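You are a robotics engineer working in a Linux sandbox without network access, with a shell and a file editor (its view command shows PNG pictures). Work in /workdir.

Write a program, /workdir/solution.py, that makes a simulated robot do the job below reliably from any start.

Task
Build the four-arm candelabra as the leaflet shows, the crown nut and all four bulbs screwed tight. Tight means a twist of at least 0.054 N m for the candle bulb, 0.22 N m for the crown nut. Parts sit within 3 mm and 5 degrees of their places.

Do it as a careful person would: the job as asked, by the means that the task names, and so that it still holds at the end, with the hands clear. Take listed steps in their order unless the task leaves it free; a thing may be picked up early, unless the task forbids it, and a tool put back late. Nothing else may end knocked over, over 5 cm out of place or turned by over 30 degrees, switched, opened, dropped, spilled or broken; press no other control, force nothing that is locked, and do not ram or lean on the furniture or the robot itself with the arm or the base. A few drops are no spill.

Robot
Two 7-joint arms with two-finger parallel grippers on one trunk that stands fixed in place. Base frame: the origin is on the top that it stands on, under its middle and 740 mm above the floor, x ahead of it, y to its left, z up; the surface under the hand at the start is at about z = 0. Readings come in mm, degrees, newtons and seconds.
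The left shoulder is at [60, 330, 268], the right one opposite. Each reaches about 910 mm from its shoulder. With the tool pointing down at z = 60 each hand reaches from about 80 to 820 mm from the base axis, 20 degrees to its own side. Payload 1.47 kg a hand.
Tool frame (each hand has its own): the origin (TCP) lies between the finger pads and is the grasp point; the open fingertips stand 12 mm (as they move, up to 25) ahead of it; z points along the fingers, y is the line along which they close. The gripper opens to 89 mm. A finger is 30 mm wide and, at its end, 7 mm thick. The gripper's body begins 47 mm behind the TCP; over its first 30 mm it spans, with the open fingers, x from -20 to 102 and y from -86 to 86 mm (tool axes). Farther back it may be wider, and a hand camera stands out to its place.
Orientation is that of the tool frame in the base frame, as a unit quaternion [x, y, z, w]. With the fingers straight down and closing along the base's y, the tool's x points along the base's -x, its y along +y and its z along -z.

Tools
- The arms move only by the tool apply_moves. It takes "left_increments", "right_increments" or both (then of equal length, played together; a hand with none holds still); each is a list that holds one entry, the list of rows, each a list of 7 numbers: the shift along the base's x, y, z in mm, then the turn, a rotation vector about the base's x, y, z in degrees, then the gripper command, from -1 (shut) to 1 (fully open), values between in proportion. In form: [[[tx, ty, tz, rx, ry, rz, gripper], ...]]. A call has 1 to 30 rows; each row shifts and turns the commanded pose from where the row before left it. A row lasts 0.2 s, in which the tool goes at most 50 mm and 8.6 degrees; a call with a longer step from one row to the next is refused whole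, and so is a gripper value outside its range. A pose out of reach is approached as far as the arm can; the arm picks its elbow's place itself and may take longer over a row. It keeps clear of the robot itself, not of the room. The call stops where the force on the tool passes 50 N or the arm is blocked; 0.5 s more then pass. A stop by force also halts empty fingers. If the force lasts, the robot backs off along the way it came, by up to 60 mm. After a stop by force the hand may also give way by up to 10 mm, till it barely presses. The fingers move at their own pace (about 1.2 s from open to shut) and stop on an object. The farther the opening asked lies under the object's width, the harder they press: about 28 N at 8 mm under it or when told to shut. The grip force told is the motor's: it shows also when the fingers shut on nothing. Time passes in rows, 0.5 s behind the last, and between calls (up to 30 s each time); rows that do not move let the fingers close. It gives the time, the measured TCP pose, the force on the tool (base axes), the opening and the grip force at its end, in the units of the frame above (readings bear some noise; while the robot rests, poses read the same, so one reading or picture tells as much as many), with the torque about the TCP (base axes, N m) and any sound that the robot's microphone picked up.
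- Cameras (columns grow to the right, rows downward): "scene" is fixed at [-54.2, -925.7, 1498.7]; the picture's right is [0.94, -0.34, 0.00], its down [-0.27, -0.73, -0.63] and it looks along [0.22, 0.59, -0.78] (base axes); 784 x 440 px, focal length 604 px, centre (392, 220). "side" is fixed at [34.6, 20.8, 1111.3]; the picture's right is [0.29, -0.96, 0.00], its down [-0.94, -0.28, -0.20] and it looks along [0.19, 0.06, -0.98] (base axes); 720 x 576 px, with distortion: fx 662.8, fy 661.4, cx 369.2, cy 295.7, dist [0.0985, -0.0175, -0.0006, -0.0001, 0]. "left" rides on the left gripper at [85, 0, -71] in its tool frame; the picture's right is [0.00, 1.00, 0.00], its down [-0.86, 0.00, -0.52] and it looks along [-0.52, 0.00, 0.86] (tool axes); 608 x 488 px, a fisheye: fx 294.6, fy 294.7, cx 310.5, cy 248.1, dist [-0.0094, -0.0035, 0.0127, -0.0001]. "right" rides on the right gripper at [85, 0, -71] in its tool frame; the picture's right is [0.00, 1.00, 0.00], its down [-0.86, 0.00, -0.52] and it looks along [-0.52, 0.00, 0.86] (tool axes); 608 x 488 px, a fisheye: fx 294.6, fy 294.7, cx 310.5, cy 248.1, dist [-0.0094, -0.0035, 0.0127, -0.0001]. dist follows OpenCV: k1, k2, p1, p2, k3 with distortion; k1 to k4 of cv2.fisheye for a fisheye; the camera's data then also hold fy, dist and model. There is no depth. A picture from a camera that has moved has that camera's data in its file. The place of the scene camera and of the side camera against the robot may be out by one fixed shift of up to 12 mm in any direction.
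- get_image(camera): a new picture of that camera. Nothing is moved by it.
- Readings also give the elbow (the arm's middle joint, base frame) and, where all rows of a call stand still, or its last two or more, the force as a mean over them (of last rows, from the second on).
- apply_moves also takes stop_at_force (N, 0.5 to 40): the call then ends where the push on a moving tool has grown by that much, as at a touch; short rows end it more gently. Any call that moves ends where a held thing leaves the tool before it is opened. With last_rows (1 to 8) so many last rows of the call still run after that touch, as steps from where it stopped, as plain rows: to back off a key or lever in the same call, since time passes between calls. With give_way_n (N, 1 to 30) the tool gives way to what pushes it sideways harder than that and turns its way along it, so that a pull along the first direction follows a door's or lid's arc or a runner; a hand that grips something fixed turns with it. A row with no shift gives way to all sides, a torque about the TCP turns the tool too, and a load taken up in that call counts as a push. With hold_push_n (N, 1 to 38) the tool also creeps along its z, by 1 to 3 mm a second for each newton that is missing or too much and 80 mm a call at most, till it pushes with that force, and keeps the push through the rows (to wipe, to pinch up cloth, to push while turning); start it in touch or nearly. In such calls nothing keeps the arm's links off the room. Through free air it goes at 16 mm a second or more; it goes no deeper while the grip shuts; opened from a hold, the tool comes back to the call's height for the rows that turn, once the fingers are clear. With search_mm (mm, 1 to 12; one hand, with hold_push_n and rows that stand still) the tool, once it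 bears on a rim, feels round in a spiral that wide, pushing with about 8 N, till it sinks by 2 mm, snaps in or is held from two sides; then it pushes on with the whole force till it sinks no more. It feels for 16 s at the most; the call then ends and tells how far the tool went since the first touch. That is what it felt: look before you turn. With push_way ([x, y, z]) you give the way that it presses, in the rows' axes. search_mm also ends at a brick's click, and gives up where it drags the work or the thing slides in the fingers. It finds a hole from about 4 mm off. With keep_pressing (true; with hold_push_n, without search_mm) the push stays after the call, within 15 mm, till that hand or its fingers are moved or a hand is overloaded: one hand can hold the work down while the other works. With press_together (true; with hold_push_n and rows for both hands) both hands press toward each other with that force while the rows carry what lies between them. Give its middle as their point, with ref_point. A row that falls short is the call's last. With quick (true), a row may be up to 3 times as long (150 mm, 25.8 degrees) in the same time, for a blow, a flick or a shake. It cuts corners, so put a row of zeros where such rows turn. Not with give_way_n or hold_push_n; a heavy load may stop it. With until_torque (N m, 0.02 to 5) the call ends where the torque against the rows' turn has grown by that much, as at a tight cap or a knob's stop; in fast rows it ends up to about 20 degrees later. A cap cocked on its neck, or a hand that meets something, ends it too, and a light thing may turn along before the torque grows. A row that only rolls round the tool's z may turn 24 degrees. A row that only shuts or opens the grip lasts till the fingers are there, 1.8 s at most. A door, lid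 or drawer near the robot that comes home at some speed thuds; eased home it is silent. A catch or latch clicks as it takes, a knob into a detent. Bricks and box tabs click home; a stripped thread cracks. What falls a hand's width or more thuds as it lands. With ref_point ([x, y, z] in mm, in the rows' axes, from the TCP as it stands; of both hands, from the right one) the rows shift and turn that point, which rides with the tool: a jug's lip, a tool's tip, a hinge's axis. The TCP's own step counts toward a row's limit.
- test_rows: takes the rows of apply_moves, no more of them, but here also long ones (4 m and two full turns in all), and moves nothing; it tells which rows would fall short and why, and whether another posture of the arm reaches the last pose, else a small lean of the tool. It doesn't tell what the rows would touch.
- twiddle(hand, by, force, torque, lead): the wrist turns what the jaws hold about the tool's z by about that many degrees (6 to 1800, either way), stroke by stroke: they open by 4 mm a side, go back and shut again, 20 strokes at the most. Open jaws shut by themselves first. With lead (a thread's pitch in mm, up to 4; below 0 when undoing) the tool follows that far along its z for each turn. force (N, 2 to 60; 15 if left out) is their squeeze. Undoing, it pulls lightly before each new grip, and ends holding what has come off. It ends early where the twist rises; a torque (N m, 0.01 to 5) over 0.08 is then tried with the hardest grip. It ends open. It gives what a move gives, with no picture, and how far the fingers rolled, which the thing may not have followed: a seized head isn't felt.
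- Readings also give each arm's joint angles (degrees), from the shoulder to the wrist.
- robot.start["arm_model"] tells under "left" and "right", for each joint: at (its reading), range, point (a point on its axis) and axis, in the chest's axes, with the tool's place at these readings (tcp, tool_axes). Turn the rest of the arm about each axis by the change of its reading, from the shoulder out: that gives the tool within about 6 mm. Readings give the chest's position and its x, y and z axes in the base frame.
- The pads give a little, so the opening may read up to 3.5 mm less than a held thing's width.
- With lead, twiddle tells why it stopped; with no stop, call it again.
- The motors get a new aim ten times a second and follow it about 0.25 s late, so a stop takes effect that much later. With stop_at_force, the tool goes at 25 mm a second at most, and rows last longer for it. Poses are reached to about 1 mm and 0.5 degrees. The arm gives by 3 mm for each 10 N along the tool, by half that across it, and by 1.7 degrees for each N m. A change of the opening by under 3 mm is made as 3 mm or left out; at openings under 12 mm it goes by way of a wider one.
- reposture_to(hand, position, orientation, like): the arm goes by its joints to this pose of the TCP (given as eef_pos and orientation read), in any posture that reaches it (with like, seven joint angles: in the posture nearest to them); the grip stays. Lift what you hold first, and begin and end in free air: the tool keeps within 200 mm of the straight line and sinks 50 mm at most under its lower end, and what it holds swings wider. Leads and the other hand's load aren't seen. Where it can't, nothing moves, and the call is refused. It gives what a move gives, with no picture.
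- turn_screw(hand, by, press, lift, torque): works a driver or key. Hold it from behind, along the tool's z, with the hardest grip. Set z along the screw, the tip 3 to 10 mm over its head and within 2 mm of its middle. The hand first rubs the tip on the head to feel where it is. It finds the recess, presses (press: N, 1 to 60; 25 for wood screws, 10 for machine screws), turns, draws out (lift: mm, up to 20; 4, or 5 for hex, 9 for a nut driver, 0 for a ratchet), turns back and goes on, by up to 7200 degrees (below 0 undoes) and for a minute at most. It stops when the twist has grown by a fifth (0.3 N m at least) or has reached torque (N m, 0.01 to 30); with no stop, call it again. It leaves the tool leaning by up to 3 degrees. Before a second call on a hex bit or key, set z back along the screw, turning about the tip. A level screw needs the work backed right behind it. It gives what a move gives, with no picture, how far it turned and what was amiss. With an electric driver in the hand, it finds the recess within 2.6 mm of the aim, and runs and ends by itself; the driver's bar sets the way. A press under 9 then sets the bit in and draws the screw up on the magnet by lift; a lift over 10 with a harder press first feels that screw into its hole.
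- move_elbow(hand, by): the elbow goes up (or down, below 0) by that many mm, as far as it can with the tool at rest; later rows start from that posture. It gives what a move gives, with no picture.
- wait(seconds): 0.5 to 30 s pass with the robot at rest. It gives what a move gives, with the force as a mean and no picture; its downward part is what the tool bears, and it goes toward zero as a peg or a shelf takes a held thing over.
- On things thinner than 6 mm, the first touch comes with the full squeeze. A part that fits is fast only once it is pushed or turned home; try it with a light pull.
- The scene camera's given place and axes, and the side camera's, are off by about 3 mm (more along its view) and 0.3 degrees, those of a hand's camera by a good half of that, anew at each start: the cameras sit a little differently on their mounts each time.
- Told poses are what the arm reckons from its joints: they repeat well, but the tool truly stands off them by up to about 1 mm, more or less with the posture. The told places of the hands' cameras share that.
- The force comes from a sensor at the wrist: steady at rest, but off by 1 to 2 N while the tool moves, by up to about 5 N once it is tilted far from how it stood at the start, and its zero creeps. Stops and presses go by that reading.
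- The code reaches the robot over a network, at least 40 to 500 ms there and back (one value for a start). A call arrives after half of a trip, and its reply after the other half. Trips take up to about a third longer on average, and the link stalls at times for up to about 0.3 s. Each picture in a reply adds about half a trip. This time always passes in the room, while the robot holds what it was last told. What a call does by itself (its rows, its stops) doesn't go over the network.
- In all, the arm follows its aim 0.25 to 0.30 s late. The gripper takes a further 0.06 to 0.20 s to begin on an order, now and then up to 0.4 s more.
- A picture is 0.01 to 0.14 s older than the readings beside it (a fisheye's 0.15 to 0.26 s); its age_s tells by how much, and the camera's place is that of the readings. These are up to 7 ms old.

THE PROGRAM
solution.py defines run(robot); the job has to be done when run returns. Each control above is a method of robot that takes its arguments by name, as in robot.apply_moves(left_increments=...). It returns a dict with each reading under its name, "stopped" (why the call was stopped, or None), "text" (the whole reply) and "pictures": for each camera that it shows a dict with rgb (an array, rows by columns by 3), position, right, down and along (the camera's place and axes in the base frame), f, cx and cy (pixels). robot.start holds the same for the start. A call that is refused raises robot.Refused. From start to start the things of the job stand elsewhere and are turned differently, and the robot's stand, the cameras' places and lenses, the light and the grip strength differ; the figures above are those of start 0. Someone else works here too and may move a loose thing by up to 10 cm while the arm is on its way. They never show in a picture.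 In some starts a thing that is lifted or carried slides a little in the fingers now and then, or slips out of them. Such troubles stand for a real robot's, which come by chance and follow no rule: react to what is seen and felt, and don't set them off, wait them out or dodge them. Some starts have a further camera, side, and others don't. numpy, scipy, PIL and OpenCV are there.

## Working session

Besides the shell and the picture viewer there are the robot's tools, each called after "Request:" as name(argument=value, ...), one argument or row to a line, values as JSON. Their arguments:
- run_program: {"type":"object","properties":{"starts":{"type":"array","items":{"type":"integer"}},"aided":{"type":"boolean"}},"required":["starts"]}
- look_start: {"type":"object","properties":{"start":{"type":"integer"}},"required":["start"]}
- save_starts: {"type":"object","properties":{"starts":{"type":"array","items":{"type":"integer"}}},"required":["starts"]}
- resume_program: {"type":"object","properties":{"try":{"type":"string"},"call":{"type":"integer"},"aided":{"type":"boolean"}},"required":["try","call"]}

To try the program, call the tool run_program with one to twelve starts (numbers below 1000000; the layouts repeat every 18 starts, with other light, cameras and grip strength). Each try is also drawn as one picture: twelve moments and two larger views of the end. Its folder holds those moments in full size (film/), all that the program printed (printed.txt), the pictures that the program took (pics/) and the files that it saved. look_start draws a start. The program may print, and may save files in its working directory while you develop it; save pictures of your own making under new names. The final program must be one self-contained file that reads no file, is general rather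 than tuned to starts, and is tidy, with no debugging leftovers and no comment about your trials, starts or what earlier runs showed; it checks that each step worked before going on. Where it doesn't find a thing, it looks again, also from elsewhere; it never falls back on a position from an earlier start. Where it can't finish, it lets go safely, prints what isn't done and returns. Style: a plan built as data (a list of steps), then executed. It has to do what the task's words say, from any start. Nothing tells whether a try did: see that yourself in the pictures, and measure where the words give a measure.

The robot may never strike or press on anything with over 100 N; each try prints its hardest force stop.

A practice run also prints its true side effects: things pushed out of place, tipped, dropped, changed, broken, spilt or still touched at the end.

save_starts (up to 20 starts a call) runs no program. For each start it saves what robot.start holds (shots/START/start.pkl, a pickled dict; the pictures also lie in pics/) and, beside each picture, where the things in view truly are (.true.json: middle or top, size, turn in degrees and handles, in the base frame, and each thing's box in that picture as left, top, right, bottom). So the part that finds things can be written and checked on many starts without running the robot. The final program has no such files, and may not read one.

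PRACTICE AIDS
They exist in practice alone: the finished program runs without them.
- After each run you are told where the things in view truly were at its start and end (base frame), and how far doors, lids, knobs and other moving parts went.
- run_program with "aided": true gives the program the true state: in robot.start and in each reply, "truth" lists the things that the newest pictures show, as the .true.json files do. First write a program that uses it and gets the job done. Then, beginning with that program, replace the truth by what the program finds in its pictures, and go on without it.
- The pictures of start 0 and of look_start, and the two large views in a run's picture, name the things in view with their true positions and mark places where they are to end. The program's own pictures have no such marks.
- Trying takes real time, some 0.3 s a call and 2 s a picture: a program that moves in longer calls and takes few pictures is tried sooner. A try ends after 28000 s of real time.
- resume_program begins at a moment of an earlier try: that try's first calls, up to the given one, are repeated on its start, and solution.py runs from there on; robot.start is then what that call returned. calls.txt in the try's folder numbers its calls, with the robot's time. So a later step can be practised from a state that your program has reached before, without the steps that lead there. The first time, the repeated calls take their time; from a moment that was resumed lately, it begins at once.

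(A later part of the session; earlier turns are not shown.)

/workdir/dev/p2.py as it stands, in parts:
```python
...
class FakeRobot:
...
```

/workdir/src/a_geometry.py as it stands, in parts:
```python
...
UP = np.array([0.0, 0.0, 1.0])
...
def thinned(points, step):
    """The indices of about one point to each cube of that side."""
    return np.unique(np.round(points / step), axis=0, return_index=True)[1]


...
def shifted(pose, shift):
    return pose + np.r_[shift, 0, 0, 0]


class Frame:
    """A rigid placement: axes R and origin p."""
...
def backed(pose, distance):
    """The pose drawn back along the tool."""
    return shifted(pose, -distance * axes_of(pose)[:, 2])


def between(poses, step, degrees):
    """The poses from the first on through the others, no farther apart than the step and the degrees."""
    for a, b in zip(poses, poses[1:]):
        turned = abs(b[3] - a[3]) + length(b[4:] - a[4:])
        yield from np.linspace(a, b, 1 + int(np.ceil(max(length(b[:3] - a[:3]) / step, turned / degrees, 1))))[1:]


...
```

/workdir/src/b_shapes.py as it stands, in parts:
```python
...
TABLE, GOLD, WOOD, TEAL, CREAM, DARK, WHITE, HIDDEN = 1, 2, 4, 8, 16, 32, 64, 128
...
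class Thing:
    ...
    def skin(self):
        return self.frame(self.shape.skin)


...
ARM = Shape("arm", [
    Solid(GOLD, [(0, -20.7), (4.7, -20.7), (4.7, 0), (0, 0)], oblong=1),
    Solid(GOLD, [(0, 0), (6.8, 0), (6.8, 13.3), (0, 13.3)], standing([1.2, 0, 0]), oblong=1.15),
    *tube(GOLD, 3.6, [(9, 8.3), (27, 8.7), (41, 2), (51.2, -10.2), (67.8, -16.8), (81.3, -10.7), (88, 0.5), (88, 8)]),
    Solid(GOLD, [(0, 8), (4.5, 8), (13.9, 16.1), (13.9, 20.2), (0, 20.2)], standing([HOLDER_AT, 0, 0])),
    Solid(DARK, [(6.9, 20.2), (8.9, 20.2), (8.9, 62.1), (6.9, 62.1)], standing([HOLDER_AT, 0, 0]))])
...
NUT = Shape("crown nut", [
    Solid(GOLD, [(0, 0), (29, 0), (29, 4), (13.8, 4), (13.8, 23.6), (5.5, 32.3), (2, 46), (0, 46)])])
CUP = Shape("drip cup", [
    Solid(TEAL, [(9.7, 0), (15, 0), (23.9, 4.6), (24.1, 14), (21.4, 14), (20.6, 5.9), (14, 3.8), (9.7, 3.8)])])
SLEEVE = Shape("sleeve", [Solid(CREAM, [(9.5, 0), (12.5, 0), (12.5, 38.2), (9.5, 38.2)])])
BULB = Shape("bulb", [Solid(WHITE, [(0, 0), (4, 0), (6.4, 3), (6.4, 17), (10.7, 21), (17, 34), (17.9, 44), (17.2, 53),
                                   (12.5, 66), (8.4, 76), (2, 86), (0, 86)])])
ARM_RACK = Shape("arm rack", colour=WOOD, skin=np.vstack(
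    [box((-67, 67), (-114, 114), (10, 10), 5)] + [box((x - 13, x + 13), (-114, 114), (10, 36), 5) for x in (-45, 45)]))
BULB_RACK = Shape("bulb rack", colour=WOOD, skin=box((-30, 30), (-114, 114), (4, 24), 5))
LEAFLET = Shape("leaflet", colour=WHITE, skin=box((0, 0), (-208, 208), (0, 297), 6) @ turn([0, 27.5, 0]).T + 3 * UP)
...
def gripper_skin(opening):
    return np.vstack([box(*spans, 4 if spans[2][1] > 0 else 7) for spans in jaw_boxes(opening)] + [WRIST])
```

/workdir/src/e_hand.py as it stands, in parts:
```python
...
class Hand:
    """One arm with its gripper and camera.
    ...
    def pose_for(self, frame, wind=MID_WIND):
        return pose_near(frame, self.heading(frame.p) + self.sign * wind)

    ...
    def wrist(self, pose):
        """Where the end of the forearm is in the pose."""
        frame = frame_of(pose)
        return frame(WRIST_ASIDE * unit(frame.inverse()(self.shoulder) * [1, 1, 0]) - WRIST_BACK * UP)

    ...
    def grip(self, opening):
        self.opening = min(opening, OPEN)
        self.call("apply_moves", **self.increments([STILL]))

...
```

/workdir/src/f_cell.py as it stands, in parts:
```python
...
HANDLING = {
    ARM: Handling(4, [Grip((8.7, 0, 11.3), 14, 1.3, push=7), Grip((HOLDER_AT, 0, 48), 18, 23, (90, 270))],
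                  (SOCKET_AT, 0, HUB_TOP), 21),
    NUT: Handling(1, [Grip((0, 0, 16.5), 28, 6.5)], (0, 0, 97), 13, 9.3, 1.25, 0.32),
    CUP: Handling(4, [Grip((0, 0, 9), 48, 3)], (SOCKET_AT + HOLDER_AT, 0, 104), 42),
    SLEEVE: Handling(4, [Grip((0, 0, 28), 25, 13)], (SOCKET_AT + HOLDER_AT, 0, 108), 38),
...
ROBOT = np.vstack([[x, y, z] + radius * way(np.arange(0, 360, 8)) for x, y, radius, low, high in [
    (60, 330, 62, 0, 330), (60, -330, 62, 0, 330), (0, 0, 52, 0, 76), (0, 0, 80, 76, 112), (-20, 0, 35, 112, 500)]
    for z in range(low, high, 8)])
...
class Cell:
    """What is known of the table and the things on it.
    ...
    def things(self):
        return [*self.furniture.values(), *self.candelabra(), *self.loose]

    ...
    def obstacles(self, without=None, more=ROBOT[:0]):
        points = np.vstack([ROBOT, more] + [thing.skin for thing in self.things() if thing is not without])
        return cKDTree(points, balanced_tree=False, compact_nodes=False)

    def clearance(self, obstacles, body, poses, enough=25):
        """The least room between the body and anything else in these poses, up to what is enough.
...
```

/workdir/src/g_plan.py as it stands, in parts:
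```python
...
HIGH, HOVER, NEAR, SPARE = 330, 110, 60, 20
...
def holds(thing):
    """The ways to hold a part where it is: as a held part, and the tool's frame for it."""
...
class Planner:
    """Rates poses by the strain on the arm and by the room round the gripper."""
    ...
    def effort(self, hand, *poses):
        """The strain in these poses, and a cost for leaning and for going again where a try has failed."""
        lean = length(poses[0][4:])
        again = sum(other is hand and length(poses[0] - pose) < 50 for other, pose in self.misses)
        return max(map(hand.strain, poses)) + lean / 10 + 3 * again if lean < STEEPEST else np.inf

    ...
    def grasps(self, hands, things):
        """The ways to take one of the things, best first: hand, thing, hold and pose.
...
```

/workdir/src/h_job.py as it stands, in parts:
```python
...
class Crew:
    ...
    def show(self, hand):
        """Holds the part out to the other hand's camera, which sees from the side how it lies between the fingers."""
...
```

```bash
cd /workdir; grep -v "^   \. \|# pic" runs/030_start0/log.txt | awk '/STEP set on sleeve 4 0/{f=1} f{print} /STEP set in bulb 1/{exit}' | cut -c1-250; grep -B6 "FAILED set on sleeve 4" runs/030_start0/log.txt | cut -c1-330
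```

```text
STEP set on sleeve 4 0
TAKE sleeve right [ 240.3 -205.2   19.1] [ 240.4 -205.2   42.3 -254.3    0.    -0. ] 32.36
   MEASURE 0.83 [ 239.8 -204.2    0. ] [0.  0.  0.7]
   MEASURE 0.87 [ 239.7 -204.5    0. ] [0.  0.  0.5]
   GAUGE 133 sleeve 0.75 [ 0.4 -0.   0. ] [ 0. -0.  0.]
SET sleeve 1 [243.2 211.4 151.  -27.7   0.8   0. ] 5.29
   unreachable right [243.2 211.4 151.  -27.7   0.8   0. ] right hand would fall short: row 7 (row 7: the arm would meet the other arm; short by 39.0 mm and 0.0 degrees; no clear posture reaches the last pose from here; it does with the tool turned b
SET sleeve 1 [243.2 211.5 151.    2.3   0.8   0. ] 5.31
   GAUGE 134 sleeve 0.73 [ 0. -0.  0.] [0. 0. 0.]
   TRACK 0.79 [-0.5  0.2  0. ] -0.14
   SIGHT 0.76 [ 0.1 -0.2  0. ]
FAILED set on sleeve 4 the right hand was held up
   TRACK 0.72 [-0.4 -1.6  0. ] 0.38
SURVEY [('leaflet', array([580. , 150. , 134.7]), 0), ('arm rack', array([395., 402.,  23.]), -9), ('bulb rack', array([ 437., -207.,   14.]), 171), ('stand', array([274.6, 105.7,  55.4]), 17), ('arm', array([209.1,  85.1, 105.1]), -163), ('arm', arr
STEP set on sleeve 4 1
SET sleeve 1 [242.3 209.6 151.  -27.5   1.1   0. ] 5.28
   unreachable right [242.3 209.6 151.  -27.5   1.1   0. ] right hand would fall short: row 10 (row 10: the arm would meet the other arm; short by 44.0 mm and 0.0 degrees; no clear posture reaches the last pose from here; it does with the tool turned
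SET sleeve 1 [242.3 209.8 151.    2.5   1.1   0. ] 5.3
   GAUGE 141 sleeve 0.75 [ 0.  0. -0.] [ 0. -0.  0.]
   TRACK 0.8 [0.6 1.8 0. ] -0.37
   SIGHT 0.8 [ 0.1 -0.2  0. ]
FAILED set on sleeve 4 the right hand was held up
   TRACK 0.78 [-0.  -0.4  0. ] 0.4
SURVEY [('leaflet', array([580. , 150. , 134.7]), 0), ('arm rack', array([395., 402.,  23.]), -9), ('bulb rack', array([ 437., -207.,   14.]), 171), ('stand', array([274.8, 107.2,  55.4]), 17), ('arm', array([209.3,  86.6, 105.1]), -163), ('arm', arr
STEP set on sleeve 4 2
SET sleeve 1 [242.4 211.1 151.  -27.5   1.3   0. ] 5.52
   unreachable right [242.4 211.1 151.  -27.5   1.3   0. ] right hand would fall short: row 10 (row 10: the arm would meet the other arm; short by 42.0 mm and 0.0 degrees; no clear posture reaches the last pose from here; it does with the tool turned
SET sleeve 1 [242.4 211.2 151.    2.5   1.3   0. ] 5.54
   GAUGE 148 sleeve 0.74 [-0.  0. -0.] [ 0.  0. -0.]
   TRACK 0.83 [-0.3  0.4  0. ] -0.4
   SIGHT 0.81 [ 0.1 -0.2  0. ]
FAILED set on sleeve 4 the right hand was held up
   TOUCH [-0.4 -0.2  0.4]
   TRACK 0.68 [-0.   0.2  0. ] 0.18
SURVEY [('leaflet', array([590. , 150. , 134.7]), 0), ('arm rack', array([395., 409.,  23.]), 171), ('bulb rack', array([ 430., -207.,   14.]), -9), ('stand', array([274.3, 107.6,  55.4]), 17), ('arm', array([208.8,  87.3, 105.1]), -163), ('arm', arr
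STEP set on sleeve 4 3
TAKE sleeve left [ 239.4 -203.3   19.1] [ 239.4 -203.3   42.3    0.     0.     0. ] 32.31
   unreachable left [ 239.4 -203.3   42.3    0.     0.     0. ] left hand would fall short: row 5, 6 (row 5: the arm would meet the other arm; short by 100.0 mm and 0.0 degrees; another posture of the arm reaches the last pose)
   unreachable left [ 239.4 -203.3   42.3    0.     0.     0. ] left hand would fall short: row 1, 2 (row 1: the arm would meet the other arm; short by 98.0 mm and 0.0 degrees; another posture of the arm reaches the last pose)
TAKE sleeve left [ 239.4 -203.3   19.1] [ 239.4 -203.3   42.3   30.     0.     0. ] 32.31
   unreachable left [ 239.4 -203.3   42.3   30.     0.     0. ] left hand would fall short: row 3, 4 (row 3: the arm would meet the other arm; short by 97.0 mm and 0.0 degrees; another posture of the arm reaches the last pose)
   unreachable left [ 239.4 -203.3   42.3   30.     0.     0. ] left hand would fall short: row 1, 2 (row 1: the arm would meet the other arm; short by 97.0 mm and 0.0 degrees; another posture of the arm reaches the last pose)
TAKE sleeve left [ 239.4 -203.3   19.1] [ 239.4 -203.3   42.3   60.     0.     0. ] 32.31
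   MEASURE 0.89 [ 239.3 -204.9    0. ] [0.  0.  0.1]
   MEASURE 0.9 [ 239.5 -204.9    0. ] [0.  0.  0.3]
   GAUGE 163 sleeve 0.62 [-0. -0.  0.] [-0. -0. -0.]
SET sleeve 1 [242.1 211.7 151.2  31.9   0.7   0.2] 2.21
   GAUGE 164 sleeve 0.65 [-0.1 -0.   0. ] [ 0.  0. -0.]
   TRACK 0.79 [ 0.2 -1.5  0. ] 0.28
   SIGHT 0.72 [-0.1  0.2  0. ]
   GAUGE 165 sleeve 0.62 [ 0.1 -0.  -0. ] [ 0. -0.  0.]
   SIGHT 0.78 [0.1 0.2 0. ]
   TOUCH [-0.   0.8 -0.1]
   STAYED sleeve 0.91 0.84 [0.7 1.  0.9]
STEP set in bulb 1 0
   . 1417.3 r apply [303.4 213.8 241.2   2.5   0.5  -0. ] F [-0.5  0.5 -1.1] Mz 0.0 w 26.0 j [  64   24    2   83   -1   72 -116]  
   # pic 134
   GAUGE 134 sleeve 0.73 [ 0. -0.  0.] [0. 0. 0.]
   TRACK 0.79 [-0.5  0.2  0. ] -0.14
   SIGHT 0.76 [ 0.1 -0.2  0. ]
   . 1420.4 r apply [249.1 211.3 214.4   2.3   1.1   0.2] F [-0.7  0.6 -0.8] Mz 0.0 w 26.0 j [  67   20    4   94   -1   66 -111]  {'right hand out of reach, approached as far as the arm can': 'row 4 (row 4: the arm would meet the other arm; short by 7.0 mm and 0.0 degrees)'}
FAILED set on sleeve 4 the right hand was held up
--
   . 1506.9 r apply [302.7 212.9 240.7   2.5   1.   -0. ] F [-0.6  1.  -1.2] Mz 0.0 w 26.0 j [  62   24    5   84   -2   72 -116]  
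   # pic 141
   GAUGE 141 sleeve 0.75 [ 0.  0. -0.] [ 0. -0.  0.]
   TRACK 0.8 [0.6 1.8 0. ] -0.37
   SIGHT 0.8 [ 0.1 -0.2  0. ]
   . 1510.3 r apply [252.4 211.9 216.1   2.1   1.2   0.3] F [-0.4  0.8 -1.3] Mz 0.0 w 26.0 j [  64   20    7   93   -2   66 -110]  {'right hand out of reach, approached as far as the arm can': 'row 4 (row 4: the arm would meet the other arm; short by 10.0 mm and 0.0 degrees)'}
FAILED set on sleeve 4 the right hand was held up
--
   . 1590.5 r apply [301.9 213.6 241.1   2.9   1.1   0.1] F [-0.5  0.7 -1.4] Mz 0.01 w 26.0 j [  62   24    5   84   -1   71 -116]  
   # pic 148
   GAUGE 148 sleeve 0.74 [-0.  0. -0.] [ 0.  0. -0.]
   TRACK 0.83 [-0.3  0.4  0. ] -0.4
   SIGHT 0.81 [ 0.1 -0.2  0. ]
   . 1593.5 r apply [250.1 212.2 214.6   2.2   1.6  -0. ] F [-0.5  0.7 -1.3] Mz 0.01 w 26.0 j [  65   20    7   94   -2   65 -110]  {'right hand out of reach, approached as far as the arm can': 'row 4 (row 4: the arm would meet the other arm; short by 8.0 mm and 0.0 degrees)'}
FAILED set on sleeve 4 the right hand was held up
```

```bash
cd /workdir; grep -B22 "FAILED set on drip cup 2" runs/030_start17/log.txt | cut -c1-300; grep -v "^   \. \|# pic" runs/030_start17/log.txt | awk '/FAILED set on drip cup 2/{f=1} f{print} /STEP set on drip cup 3/{exit}' | cut -c1-650
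```

```text
   . 1008.6 l apply [341.8  62.2 133.8  31.4   0.5 -25.2] F [-0.1  0.8  0.8] Mz -0.02 w 47.6 j [ 36  -8  19 144 -32  46 -71] {'stop_at_force': 2.5} {'stopped': "stopped in row 11 (left hand): the force on the tool changed by as much as was asked; the commanded pose now lies on the row's line, as far
   TOUCH [ 0.4 -0.3  0.4]
   . 1010.0 l apply [341.8  62.2 133.7  31.4   0.5 -25.2] F [-0.3  0.6  0.2] Mz -0.03 w 67.5 j [ 36  -8  19 144 -32  46 -71]  {'head pan, tilt': [5.0, 62.3]}
   . 1011.5 l apply [333.9  57.7 152.4  31.4   0.4 -25.2] F [-0.2  0.6 -0.3] Mz -0.02 w 67.5 j [ 37 -10  20 143 -29  50 -73]  {'head pan, tilt': [5.0, 62.3]}
   . 1013.4 l apply [319.7  48.6 188.   31.4   0.4 -25.2] F [-0.1  0.5 -0.3] Mz -0.01 w 67.5 j [ 39 -14  20 140 -25  56 -75]  {'head pan, tilt': [5.0, 62.3]}
   # pic 82
   STAYED drip cup 0.71 0.81 [ 0.1 -0.5  0.8]
STEP set on drip cup 2 0
TAKE drip cup left [255.7 257.3   7. ] [255.7 257.3  25.4 105.3   0.   -0. ] 24.17
   . 1016.8 l apply [319.7  48.7 187.9  31.4   0.5 -25.2] F [-0.1  0.6 -0.3] Mz -0.02 w 67.5 j [ 39 -14  20 140 -25  56 -75]  {'head pan, tilt': [5.0, 62.3]}
   . 1018.2 l apply [320.   48.7 208.5  31.4   0.4 -25.2] F [-0.4  0.5  0.3] Mz -0.01 w 67.5 j [ 39 -16  20 139 -23  59 -78]  {'head pan, tilt': [5.0, 62.3]}
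   . 1019.2 l repos [320.1  47.8 208.1  31.4   0.5 -25.2] F [-0.2  0.6 -0.2] Mz -0.01 w 67.5 j [ 39 -16  20 138 -23  59 -78] {'position': [319.9313922049527, 48.49157340893413, 208.05147442374016], 'like': [np.float64(63.131560561271826), -15, 0, 130, 0, 70, -101.34299359760857], 'orientation': [-0.
   . 1020.7 l repos [306.2 164.9 208.4  68.3   0.3 -12.6] F [-0.1  0.4  0. ] Mz 0.01 w 67.5 j [ 48 -30  -5 148 -15  68 -62] {'position': [305.85788869458, 165.22428714668638, 208.05147442374016], 'like': [np.float64(43.488881271047866), -15, 0, 130, 0, 70, -77.83839929138335], 'orientation': [-0.558
   . 1022.2 l repos [280.7 248.  208.  105.5  -0.1   0.2] F [ 0.1 -0.1 -0.2] Mz 0.01 w 67.5 j [ 21 -50  -1 160   0  70 -54] {'position': [280.292057772212, 248.1684090189834, 208.05147442374016], 'like': [np.float64(20.378452283172724), -15, 0, 130, 0, 70, -54.33380498515814], 'orientation': [0.7948
   . 1024.1 l apply [255.8 257.  135.7 105.3  -0.1   0.1] F [-0.1  0.3  0.1] Mz 0.02 w 67.5 j [ 21 -53  -1 173  -1  60 -54]  {'head pan, tilt': [5.0, 62.3]}
   # pic 83
   MEASURE 0.85 [256.8 256.5   0. ] [0.  0.  0.4]
   . 1026.3 l apply [256.3 256.8  84.7 105.3   0.2  -0. ] F [-0.1  0.2  0.1] Mz 0.02 w 67.5 j [ 21 -44  -1 178  -1  46 -54]  {'head pan, tilt': [5.0, 62.3]}
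   # pic 84
   MEASURE 0.86 [256.7 256.7   0. ] [0.  0.  0.3]
   . 1030.3 l apply [256.1 256.2  25.6 105.3   0.2  -0. ] F [-0.1  0.2 -0.1] Mz 0.01 w 67.5 j [ 21 -24  -1 181  -1  23 -53] {'stop_at_force': 6} {'head pan, tilt': [5.0, 62.3]}
   . 1032.3 l apply [256.2 256.2  25.6 105.4   0.2  -0. ] F [-0.2  0.3  0. ] Mz 0.01 w 0.0 j [ 21 -24  -1 181  -1  23 -53]  {'head pan, tilt': [5.0, 62.3]}
FAILED set on drip cup 2 the fingers did not close on the part
FAILED set on drip cup 2 the fingers did not close on the part
   TRACK 0.75 [ 1.2 -0.4  0. ] -0.18
SURVEY [('leaflet', array([590. ,   0. , 134.7]), 0), ('arm rack', array([423., 283.,  23.]), -174), ('bulb rack', array([ 423., -242.,   14.]), 168), ('stand', array([238.8,  33.2,  54.7]), 16), ('arm', array([219.9,  99.2, 104.4]), 106), ('arm', array([172.8,  14.3, 104.4]), -164), ('arm', array([304.8,  52.1, 104.4]), 16), ('arm', array([257.7, -32.8, 104.4]), -74), ('crown nut', array([238.8,  33.2, 121.5]), 16), ('drip cup', array([343.6,  63.1, 110.7]), 16), ('drip cup', array([145.8, 208.8,   7. ]), 0), ('drip cup', array([162.2, 410.1,   7. ]), 0), ('sleeve', array([ 327.6, -299.3,   19.1]), -1), ('sleeve', array([ 220.1, -324.6,   19
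STEP set on drip cup 2 1
TAKE drip cup left [145.8 208.8   7. ] [145.8 208.3  28.8 269.8   0.   15. ] 26.91
   unreachable left [145.8 208.3  28.8 269.8   0.   15. ] left hand would fall short: row 9 (row 9: the arm would meet the robot's body; short by 12.0 mm and 0.0 degrees; another posture of the arm reaches the last pose)
   MEASURE 0.94 [145.3 208.6   0. ] [ 0.   0.  -0.2]
   MEASURE 0.86 [145.1 208.5   0. ] [ 0.   0.  -0.4]
   GAUGE 97 drip cup 0.75 [-0.   0.1  0. ] [0. 0. 0.]
SET drip cup 1 [209.5 138.5 132.6  46.    0.   15.1] 1.51
   GAUGE 98 drip cup 0.83 [-0.1  0.   0. ] [-0.  0.  0.]
   TRACK 0.83 [-0.1 -0.2  0. ] -0.06
   SIGHT 0.72 [-0.8  0.5  0. ]
   GAUGE 99 drip cup 0.86 [-0.1 -0.  -0. ] [ 0. -0. -0.]
   SIGHT 0.69 [-0.8  0.5  0. ]
   TOUCH [ 0.3 -0.  39.8]
   PRESSED [ 0.3  0.  28.8]
   PRESSED [ 0.3  0.1 18.3]
   PRESSED [0.5 0.2 6.4]
   PRESSED [ 0.5 -0.1  0.4]
   STAYED drip cup 0.77 0.78 [0.3 0.4 1.1]
STEP set on drip cup 3 0
```

```bash
cd /workdir; cat > dev/st.py <<'E'
from p2 import *
ALL={s.name:s for s in (ARM,NUT,CUP,SLEEVE,BULB,ARM_RACK,BULB_RACK,LEAFLET)}
def load(run,which=-1):
    s=int(run.split('start')[1])
    try: st=pickle.load(open(f'/workdir/shots/{s}/start.pkl','rb'))
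    except FileNotFoundError: st=pickle.load(open(f'/workdir/shots/{s%18}/start.pkl','rb'))
    c=Cell(st); hands=[Hand(FakeRobot(st),x) for x in('left','right')]
    f=sorted(glob.glob(f'/workdir/runs/{run}/cell_*.pkl'),key=lambda f:int(f.split('_')[-1][:-4]))[which]
    d=pickle.load(open(f,'rb'))
    for n,R,p in d['things']:
        t=Thing(ALL[n],Frame(R,p))
        if t.shape in HANDLING: c.loose.append(t)
        else: c.furniture[t.shape]=t
    c.stand=Frame(*d['stand']); c.fitted={(ALL[n],p):v for (n,p),v in d['fitted'].items()}
    for h in hands: h.parked=True
    return c,hands
def topmap(c,size=520,box_=(-50,850,-500,600)):
    s=size/(box_[3]-box_[2]); im=np.full((int((box_[1]-box_[0])*s),size,3),255,np.uint8)
    def px(P): return np.c_[(box_[3]-P[:,1])*s,(box_[1]-P[:,0])*s].astype(int)
    cols={GOLD:(0,170,220),WOOD:(120,160,200),TEAL:(160,160,0),CREAM:(0,180,0),WHITE:(200,120,120),DARK:(0,0,0)}
    for q in px(ROBOT): cv2.circle(im,tuple(q.tolist()),0,(120,120,120))
    T=c.table(np.array([[c.near,c.ends[0],0],[c.far,c.ends[0],0],[c.far,c.ends[1],0],[c.near,c.ends[1],0]]))
    cv2.polylines(im,[px(T).astype(np.int32)],True,(0,0,200),1)
    for t in c.things():
        for q,k in zip(px(t.skin),t.shape.colours): cv2.circle(im,tuple(q.tolist()),0,cols[k])
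    return im
CASES=[('030_start14',ARM),('030_start1',BULB),('030_start2',SLEEVE),('030_start3',ARM),('030_start4',ARM),('030_start5',NUT)]
if __name__=='__main__':
  ims=[]
  for run,shape in CASES:
    c,hands=load(run); P=Planner(c); ims.append(topmap(c))
    for t in c.loose:
        if t.shape is shape:
            print(run,t.shape.name,t.middle,'axis',t.frame.axis,'x',t.frame.R[:,0],'low',t.skin[:,2].min().round(1),'stand',c.stand.p)
            ob=c.obstacles(t); n=0
            for held,tool in holds(t):
                for h in hands:
                    pose=h.pose_for(tool); e=P.effort(h,pose,backed(pose,HOVER))
                    f=gripper_skin(held.grip.width+SPARE); low=shifted(pose,7*UP)
                    r=c.clearance(ob,f,[low,*between([low,backed(low,HOVER)],18,12)],18)
                    if n<14 and (e<np.inf): n+=1; print('   ',h.side,held.grip.width,pose,'effort',round(e,1),'room',round(r,1),'wrist',round(ob.query(h.wrist(pose))[0]))
            print('   holds',len(list(holds(t))),'grasps',len(list(P.grasps(hands,[t]))))
  show(ims,3)
E
cd dev; python3 st.py
```

```text
030_start14 arm [574.63 192.32  11.15] axis [-0.45 -0.89 -0.02] x [ 0.89 -0.45  0.08] low 0.1 stand [378.36 181.19  -0.87]
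    left 18 [593.64 143.92  30.77  65.33  -5.47 -55.75] effort 5.6 room -19.1 wrist 111
    right 18 [ 593.64  143.92   30.77 -294.67   -5.47  -55.75] effort 7.2 room -19.1 wrist 65
    left 18 [594.55 145.71  32.35  64.83  -5.18 -45.78] effort 4.6 room 0.5 wrist 127
    right 18 [ 594.55  145.71   32.35 -295.17   -5.18  -45.78] effort 6.3 room 0.5 wrist 72
    left 18 [595.33 147.19  33.07  64.37  -4.96 -35.81] effort 3.6 room 0.6 wrist 144
    right 18 [ 595.33  147.19   33.07 -295.63   -4.96  -35.81] effort 5.4 room 0.6 wrist 87
    left 18 [596.2  148.8   32.46  63.72  -4.75 -20.84] effort 2.1 room 0.4 wrist 177
    right 18 [ 596.2   148.8    32.46 -296.28   -4.75  -20.84] effort 4.0 room 0.4 wrist 116
    left 18 [596.93 150.16  28.64  62.9   -4.64  -0.89] effort 0.5 room 0.3 wrist 172
    left 18 [593.64 143.92  30.77 245.33   5.47  55.75] effort 5.6 room 0.4 wrist 111
    right 18 [ 593.64  143.92   30.77 -114.67    5.47   55.75] effort 5.6 room 0.4 wrist 65
    left 18 [594.55 145.71  32.35 244.83   5.18  45.78] effort 4.6 room 0.5 wrist 127
    right 18 [ 594.55  145.71   32.35 -115.17    5.18   45.78] effort 4.6 room 0.5 wrist 72
    left 18 [595.33 147.19  33.07 244.37   4.96  35.81] effort 3.6 room 0.6 wrist 144
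   holds 10 grasps 0
030_start1 bulb [ 371.78 -323.59   17.96] axis [-0.21 -0.98 -0.07] x [ 0.72 -0.2   0.66] low -0.0 stand [332.37 -13.73  -0.85]
    right 35 [ 370.45 -329.58   33.12 -282.21   -0.    -48.88] effort 4.9 room -0.9 wrist 192
    right 35 [ 370.75 -328.22   32.85 -282.21    0.    -38.88] effort 3.9 room 0.9 wrist 179
    right 35 [ 371.22 -326.01   32.22 -282.21    0.    -23.88] effort 2.4 room 0.7 wrist 167
    right 35 [ 371.5  -324.74   31.61 -282.21    0.     -3.88] effort 0.4 room 0.8 wrist 170
    right 35 [ 370.45 -329.58   33.12 -102.21   -0.     48.88] effort 4.9 room 1.5 wrist 192
    right 35 [ 370.75 -328.22   32.85 -102.21   -0.     38.88] effort 3.9 room 0.9 wrist 179
    right 35 [ 371.22 -326.01   32.22 -102.21   -0.     23.88] effort 2.4 room 0.7 wrist 167
    right 35 [ 371.5  -324.74   31.61 -102.21   -0.      3.88] effort 0.4 room 0.8 wrist 170
   holds 8 grasps 0
030_start2 sleeve [ 152.93 -336.32   19.1 ] axis [0. 0. 1.] x [ 1. -0.  0.] low 0.0 stand [311.91  21.83   0.41]
    right 25 [ 156.01 -336.33   43.35 -360.15   -0.     35.  ] effort 8.2 room 1.4 wrist 114
    right 25 [ 157.59 -336.33   43.63 -360.15   -0.     45.  ] effort 9.2 room 3.8 wrist 157
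    right 25 [ 159.53 -336.34   43.6  -360.15   -0.     55.  ] effort 10.2 room 12.3 wrist 196
    right 25 [ 155.91 -335.54   43.35 -345.15    0.     35.  ] effort 6.9 room 1.6 wrist 110
    right 25 [ 157.44 -335.13   43.63 -345.15    0.     45.  ] effort 8.1 room 3.0 wrist 153
    right 25 [ 159.31 -334.64   43.6  -345.15    0.     55.  ] effort 9.2 room 5.5 wrist 193
    right 25 [ 155.6  -334.8    43.35 -330.15   -0.     35.  ] effort 5.7 room 1.8 wrist 103
    right 25 [ 156.98 -334.02   43.63 -330.15    0.     45.  ] effort 6.9 room 1.4 wrist 146
    right 25 [ 158.66 -333.05   43.6  -330.15    0.     55.  ] effort 8.1 room 1.5 wrist 182
    right 25 [ 155.12 -334.17   43.35 -315.15    0.     35.  ] effort 4.6 room 1.5 wrist 92
    right 25 [ 156.24 -333.05   43.63 -315.15    0.     45.  ] effort 5.8 room 0.8 wrist 133
    right 25 [ 157.62 -331.69   43.6  -315.15   -0.     55.  ] effort 7.1 room 1.3 wrist 167
    right 25 [ 154.49 -333.68   43.35 -300.15    0.     35.  ] effort 5.3 room 0.8 wrist 77
    right 25 [ 155.29 -332.32   43.63 -300.15    0.     45.  ] effort 4.7 room 0.7 wrist 117
   holds 264 grasps 12
030_start3 arm [327.27 257.32  20.25] axis [-0.65  0.76 -0.03] x [-0.76 -0.64  0.09] low 8.9 stand [296.92  36.73  -0.54]
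    left 18 [279.81 253.14  37.85 310.21  -5.07  -1.58] effort 1.2 room 1.6 wrist 101
    right 18 [279.81 253.14  37.85 -49.79  -5.07  -1.58] effort 3.5 room 1.6 wrist 178
    left 18 [279.81 253.14  37.85 130.21   5.07   1.58] effort 0.6 room 1.6 wrist 101
    right 18 [ 279.81  253.14   37.85 -229.79    5.07    1.58] effort 3.5 room 1.6 wrist 178
   holds 10 grasps 0
030_start4 arm [334.2  259.92  38.81] axis [-0.21  0.96  0.17] x [-0.95 -0.16 -0.28] low 13.1 stand [258.95  11.62  -0.46]
    left 18 [284.71 285.94  48.31 271.16  18.96 -53.02] effort 7.0 room -0.6 wrist 82
    right 18 [286.21 278.26  48.16 -78.91  16.36  10.02] effort 13.9 room 1.0 wrist 156
    left 18 [284.71 285.94  48.31  91.16 -18.96  53.02] effort 7.0 room 1.7 wrist 82
    right 18 [ 286.21  278.26   48.16 -258.91  -16.36  -10.02] effort 14.7 room 1.0 wrist 156
   holds 12 grasps 0
030_start5 crown nut [ 266.88 -198.91   14.21] axis [-0.62  0.58 -0.53] x [ 0.79  0.48 -0.39] low -0.1 stand [309.26   9.28  -1.  ]
    left 28 [ 256.37 -189.01   28.79  -43.31    0.    -52.28] effort 8.9 room -12.4 wrist 79
    right 28 [ 256.37 -189.01   28.79  -43.31    0.    -52.28] effort 5.2 room -12.4 wrist 126
    left 28 [ 261.69 -194.01   30.32  -43.31    0.    -32.28] effort 6.9 room 1.5 wrist 116
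    right 28 [ 261.69 -194.01   30.32  -43.31    0.    -32.28] effort 3.2 room 1.5 wrist 113
    left 28 [ 256.37 -189.01   28.79  136.69    0.     52.28] effort 7.7 room 0.6 wrist 79
    right 28 [ 256.37 -189.01   28.79 -223.31    0.     52.28] effort 5.2 room 0.6 wrist 126
    left 28 [ 261.69 -194.01   30.32  136.69   -0.     32.28] effort 5.9 room 1.5 wrist 116
    right 28 [ 261.69 -194.01   30.32 -223.31   -0.     32.28] effort 3.2 room 1.5 wrist 113
   holds 4 grasps 0
written
```

View /workdir/v/m.png

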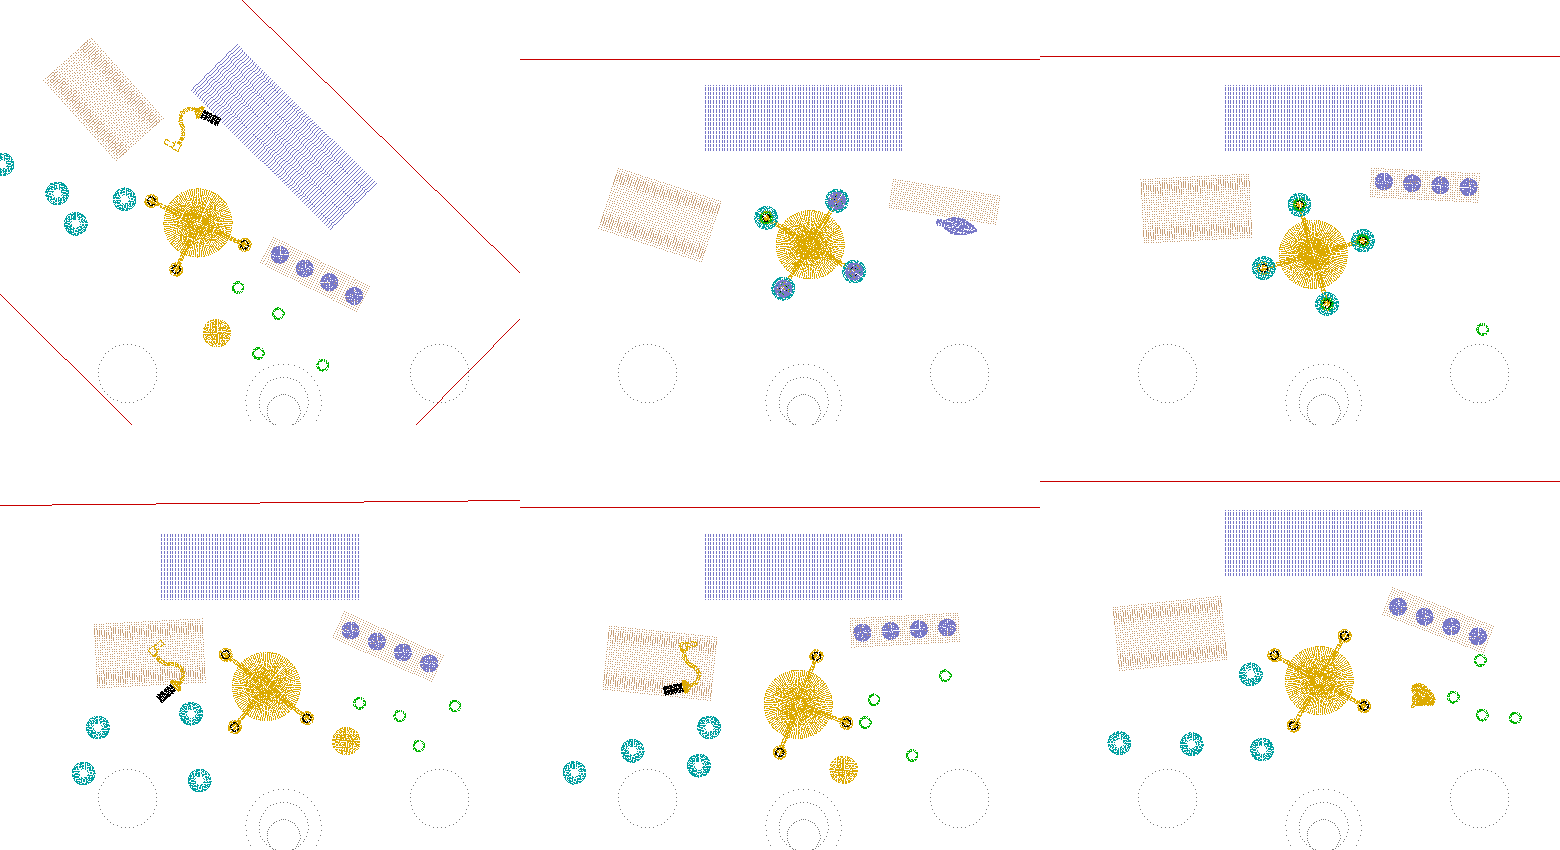

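```bash
cd /workdir; grep -v "^   \. \|# pic" runs/030_start2/log.txt | awk '/STEP set on sleeve 4 0/{f=1} f{print} /STEP set on sleeve 4 2/{exit}' | cut -c1-270 | head -40; python3 - <<'E'
import cv2,glob,numpy as np
ims=[]
for s in (14,1,2,3,4,5):
    f=sorted(glob.glob(f'/workdir/runs/030_start{s}/film/*'));
    print([x.split('/')[-1] for x in f][-3:])
E
```

```text
STEP set on sleeve 4 0
TAKE sleeve right [ 152.8 -336.    19.1] [ 155.9 -335.9   43.4 -179.7   -0.   -35. ] 36.88
   unreachable right [ 155.9 -335.9   43.4 -179.7   -0.   -35. ] right hand would fall short: row 7 (row 7: the arm would meet the robot's body; short by 21.0 mm and 0.0 degrees; no clear posture reaches the last pose from here)
TAKE sleeve right [ 152.8 -336.    19.1] [ 157.3 -334.7   43.6 -344.7   -0.    45. ] 43.59
   unreachable right [ 157.3 -334.7   43.6 -344.7   -0.    45. ] right hand would fall short: row 7 (row 7: the arm would meet the robot's body; short by 28.0 mm and 0.0 degrees; no clear posture reaches the last pose from here)
TAKE sleeve right [ 152.8 -336.    19.1] [ 159.2 -337.6   43.6  -14.7    0.    55. ] 44.82
   unreachable right [ 159.2 -337.6   43.6  -14.7    0.    55. ] right hand would fall short: row 8 (row 8: the arm would meet the robot's body; short by 17.0 mm and 0.0 degrees; no clear posture reaches the last pose from here)
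FAILED set on sleeve 4 no sleeve is in reach
   TRACK 0.74 [-1.4 -1.5  0. ] -0.38
SURVEY [('leaflet', array([590. ,   0. , 134.7]), 0), ('arm rack', array([409., 269.,  23.]), -177), ('bulb rack', array([ 465., -214.,   14.]), 177), ('stand', array([312. ,  21.3,  55.4]), 16), ('arm', array([293.5,  87.4, 105.1]), 106), ('arm', array([245.9,   2.8, 1
STEP set on sleeve 4 1
TAKE sleeve right [ 152.8 -335.9   19.1] [ 155.8 -335.9   43.4 -179.9    0.   -35. ] 37.32
   unreachable right [ 155.8 -335.9   43.4 -179.9    0.   -35. ] right hand would fall short: row 6 (row 6: the arm would meet the robot's body; short by 23.0 mm and 0.0 degrees; no clear posture reaches the last pose from here)
TAKE sleeve right [ 152.8 -335.9   19.1] [ 157.3 -334.7   43.6 -344.9    0.    45. ] 44.06
   unreachable right [ 157.3 -334.7   43.6 -344.9    0.    45. ] right hand would fall short: row 9 (row 9: the arm would meet the robot's body; short by 28.0 mm and 0.0 degrees; no clear posture reaches the last pose from here)
TAKE sleeve right [ 152.8 -335.9   19.1] [ 159.1 -337.6   43.6  -14.9   -0.    55. ] 45.34
   unreachable right [ 159.1 -337.6   43.6  -14.9   -0.    55. ] right hand would fall short: row 7 (row 7: the arm would meet the robot's body; short by 17.0 mm and 0.0 degrees; no clear posture reaches the last pose from here)
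FAILED set on sleeve 4 no sleeve is in reach
   TRACK 0.73 [0.1 0.5 0. ] -0.07
SURVEY [('leaflet', array([600. ,   0. , 134.7]), 0), ('arm rack', array([409., 269.,  23.]), -177), ('bulb rack', array([ 458., -214.,   14.]), 177), ('stand', array([312. ,  21.9,  55.4]), 16), ('arm', array([293.5,  88. , 105.1]), 106), ('arm', array([245.8,   3.4, 1
STEP set on sleeve 4 2
['09_564s.png', '10_663s.png', '11_784s.png']
['09_1696s.png', '10_2442s.png', '11_2796s.png']
['09_1345s.png', '10_1671s.png', '11_1982s.png']
['09_869s.png', '10_1071s.png', '11_1254s.png']
['09_1076s.png', '10_1336s.png', '11_1616s.png']
['09_865s.png', '10_1069s.png', '11_1240s.png']
```

```bash
cd /workdir/dev; cat m1.py; python3 - <<'E'
from dv2 import *
for s in (ARM,NUT,CUP,SLEEVE,BULB): print(s.name,len(s.edges),len(s.skin),len(thinned(s.skin,9)),s.skin.mean(0))
print(len(gripper_skin(40)))
E
```

```text
from p2 import *
import collections
ORDER=(ARM,NUT,CUP,SLEEVE,BULB)
LIE={ARM:[(86,0,0),(-86,0,0)],SLEEVE:[(0,90,0)],BULB:[(0,74,0)]}
_S={}
def scene(s,shape,rng):
    if s not in _S: _S[s]=setup(s)
    c0,hands=_S[s]; c=copy.copy(c0); c.loose=list(c0.loose); c.fitted={}
    for sh in ORDER:
        n=HANDLING[sh].count if sh is not shape else rng.integers(0,4)
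        for p in rng.permutation(HANDLING[sh].count)[:n]: c.fitted[sh,int(p)]=0
        mine=[t for t in c.loose if t.shape is sh]
        for t in mine[:n+(sh is shape)]: c.loose.remove(t)
        if sh is shape: origin=mine[min(n,len(mine)-1)].middle; break
    ob=c.obstacles()
    while True:
        spot=(origin+rng.uniform()*(c.stand.p-origin)+rng.normal(0,70,3))*[1,1,0]
        R=spin(rng.uniform(0,360))@turn(LIE[shape][rng.integers(len(LIE[shape]))])
        t=Thing(shape,Frame(R,spot-R@shape.middle)); t.frame.p[2]-=t.skin[:,2].min()
        if c.on_table(spot,60) and ob.query(t.skin)[0].min()>3 and length(spot-c.stand.p)>85 and all(abs(f.frame.inverse()(spot)[:2]/f.shape.skin.max(0)[:2]).max()>1 for f in c.furniture.values()): break
    c.loose.append(t)
    for h in hands: h.parked=True; h.held=None
    return c,hands,t
def trial(c,hands,t,rounds=3):
    P=Planner(c); out=''
    for r in range(rounds):
        g=next(P.grasps(hands,[t]),None)
        if g is None: return out+'N',None
        cost,(h,th,held,pose)=g
        pl=next(P.placements(h,held),None)
        if pl: return out+'D',(h.side[0],pose[4:].round(),pl[1][2][4:].round(),round(cost))
        c.loose.remove(t); h.held=held; h.reply=dict(h.reply); h.reply[h.side+'_width']=held.width
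        a=next(P.asides(h,hands[h is hands[0]]),None); h.held=None
        if a is None: return out+'A',None
        f=frame_of(a[1][-1])@held.frame; out+='d'
        t=settled(Thing(t.shape,f)); c.loose.append(t)
    return out,None
def settled(t):
    f=t.frame; up=f.axis*np.sign(f.axis[2])
    if t.shape is SLEEVE and tilt(up)<28: R=np.eye(3)
    elif t.shape is ARM: R=turn(-swing(f.R[:,1]*np.sign(f.R[2,1])))@f.R
    else: R=spin(bearing(f.axis))@turn(LIE[t.shape][0])
    n=Thing(t.shape,Frame(R,t.middle-R@t.shape.middle)); n.frame.p[2]-=n.skin[:,2].min(); return n
if __name__=='__main__':
    shape=NAMES[sys.argv[1]]; rng=np.random.default_rng(1); res=collections.Counter(); t0=time.time()
    for k in range(int(sys.argv[2])):
        c,hands,t=scene(k%18,shape,rng); m=t.middle.round(); near=c.obstacles(t).query(t.skin)[0].min()
        r,info=trial(c,hands,t); res[r]+=1
        if len(sys.argv)>3 and not r.endswith('D'): print(k,r,m,round(near),round(length((m-c.stand.p)[:2])),info,flush=True)
    print(shape.name,dict(res),'%.0fs'%(time.time()-t0))
arm 2456 725 107 [66.97  0.14 18.54]
crown nut 3312 742 87 [0.01 0.06 8.9 ]
drip cup 1740 500 69 [-0.    0.06  6.19]
sleeve 1116 464 40 [-0.45  0.06 19.1 ]
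bulb 2288 694 119 [ 0.01  0.08 43.3 ]
3958
```

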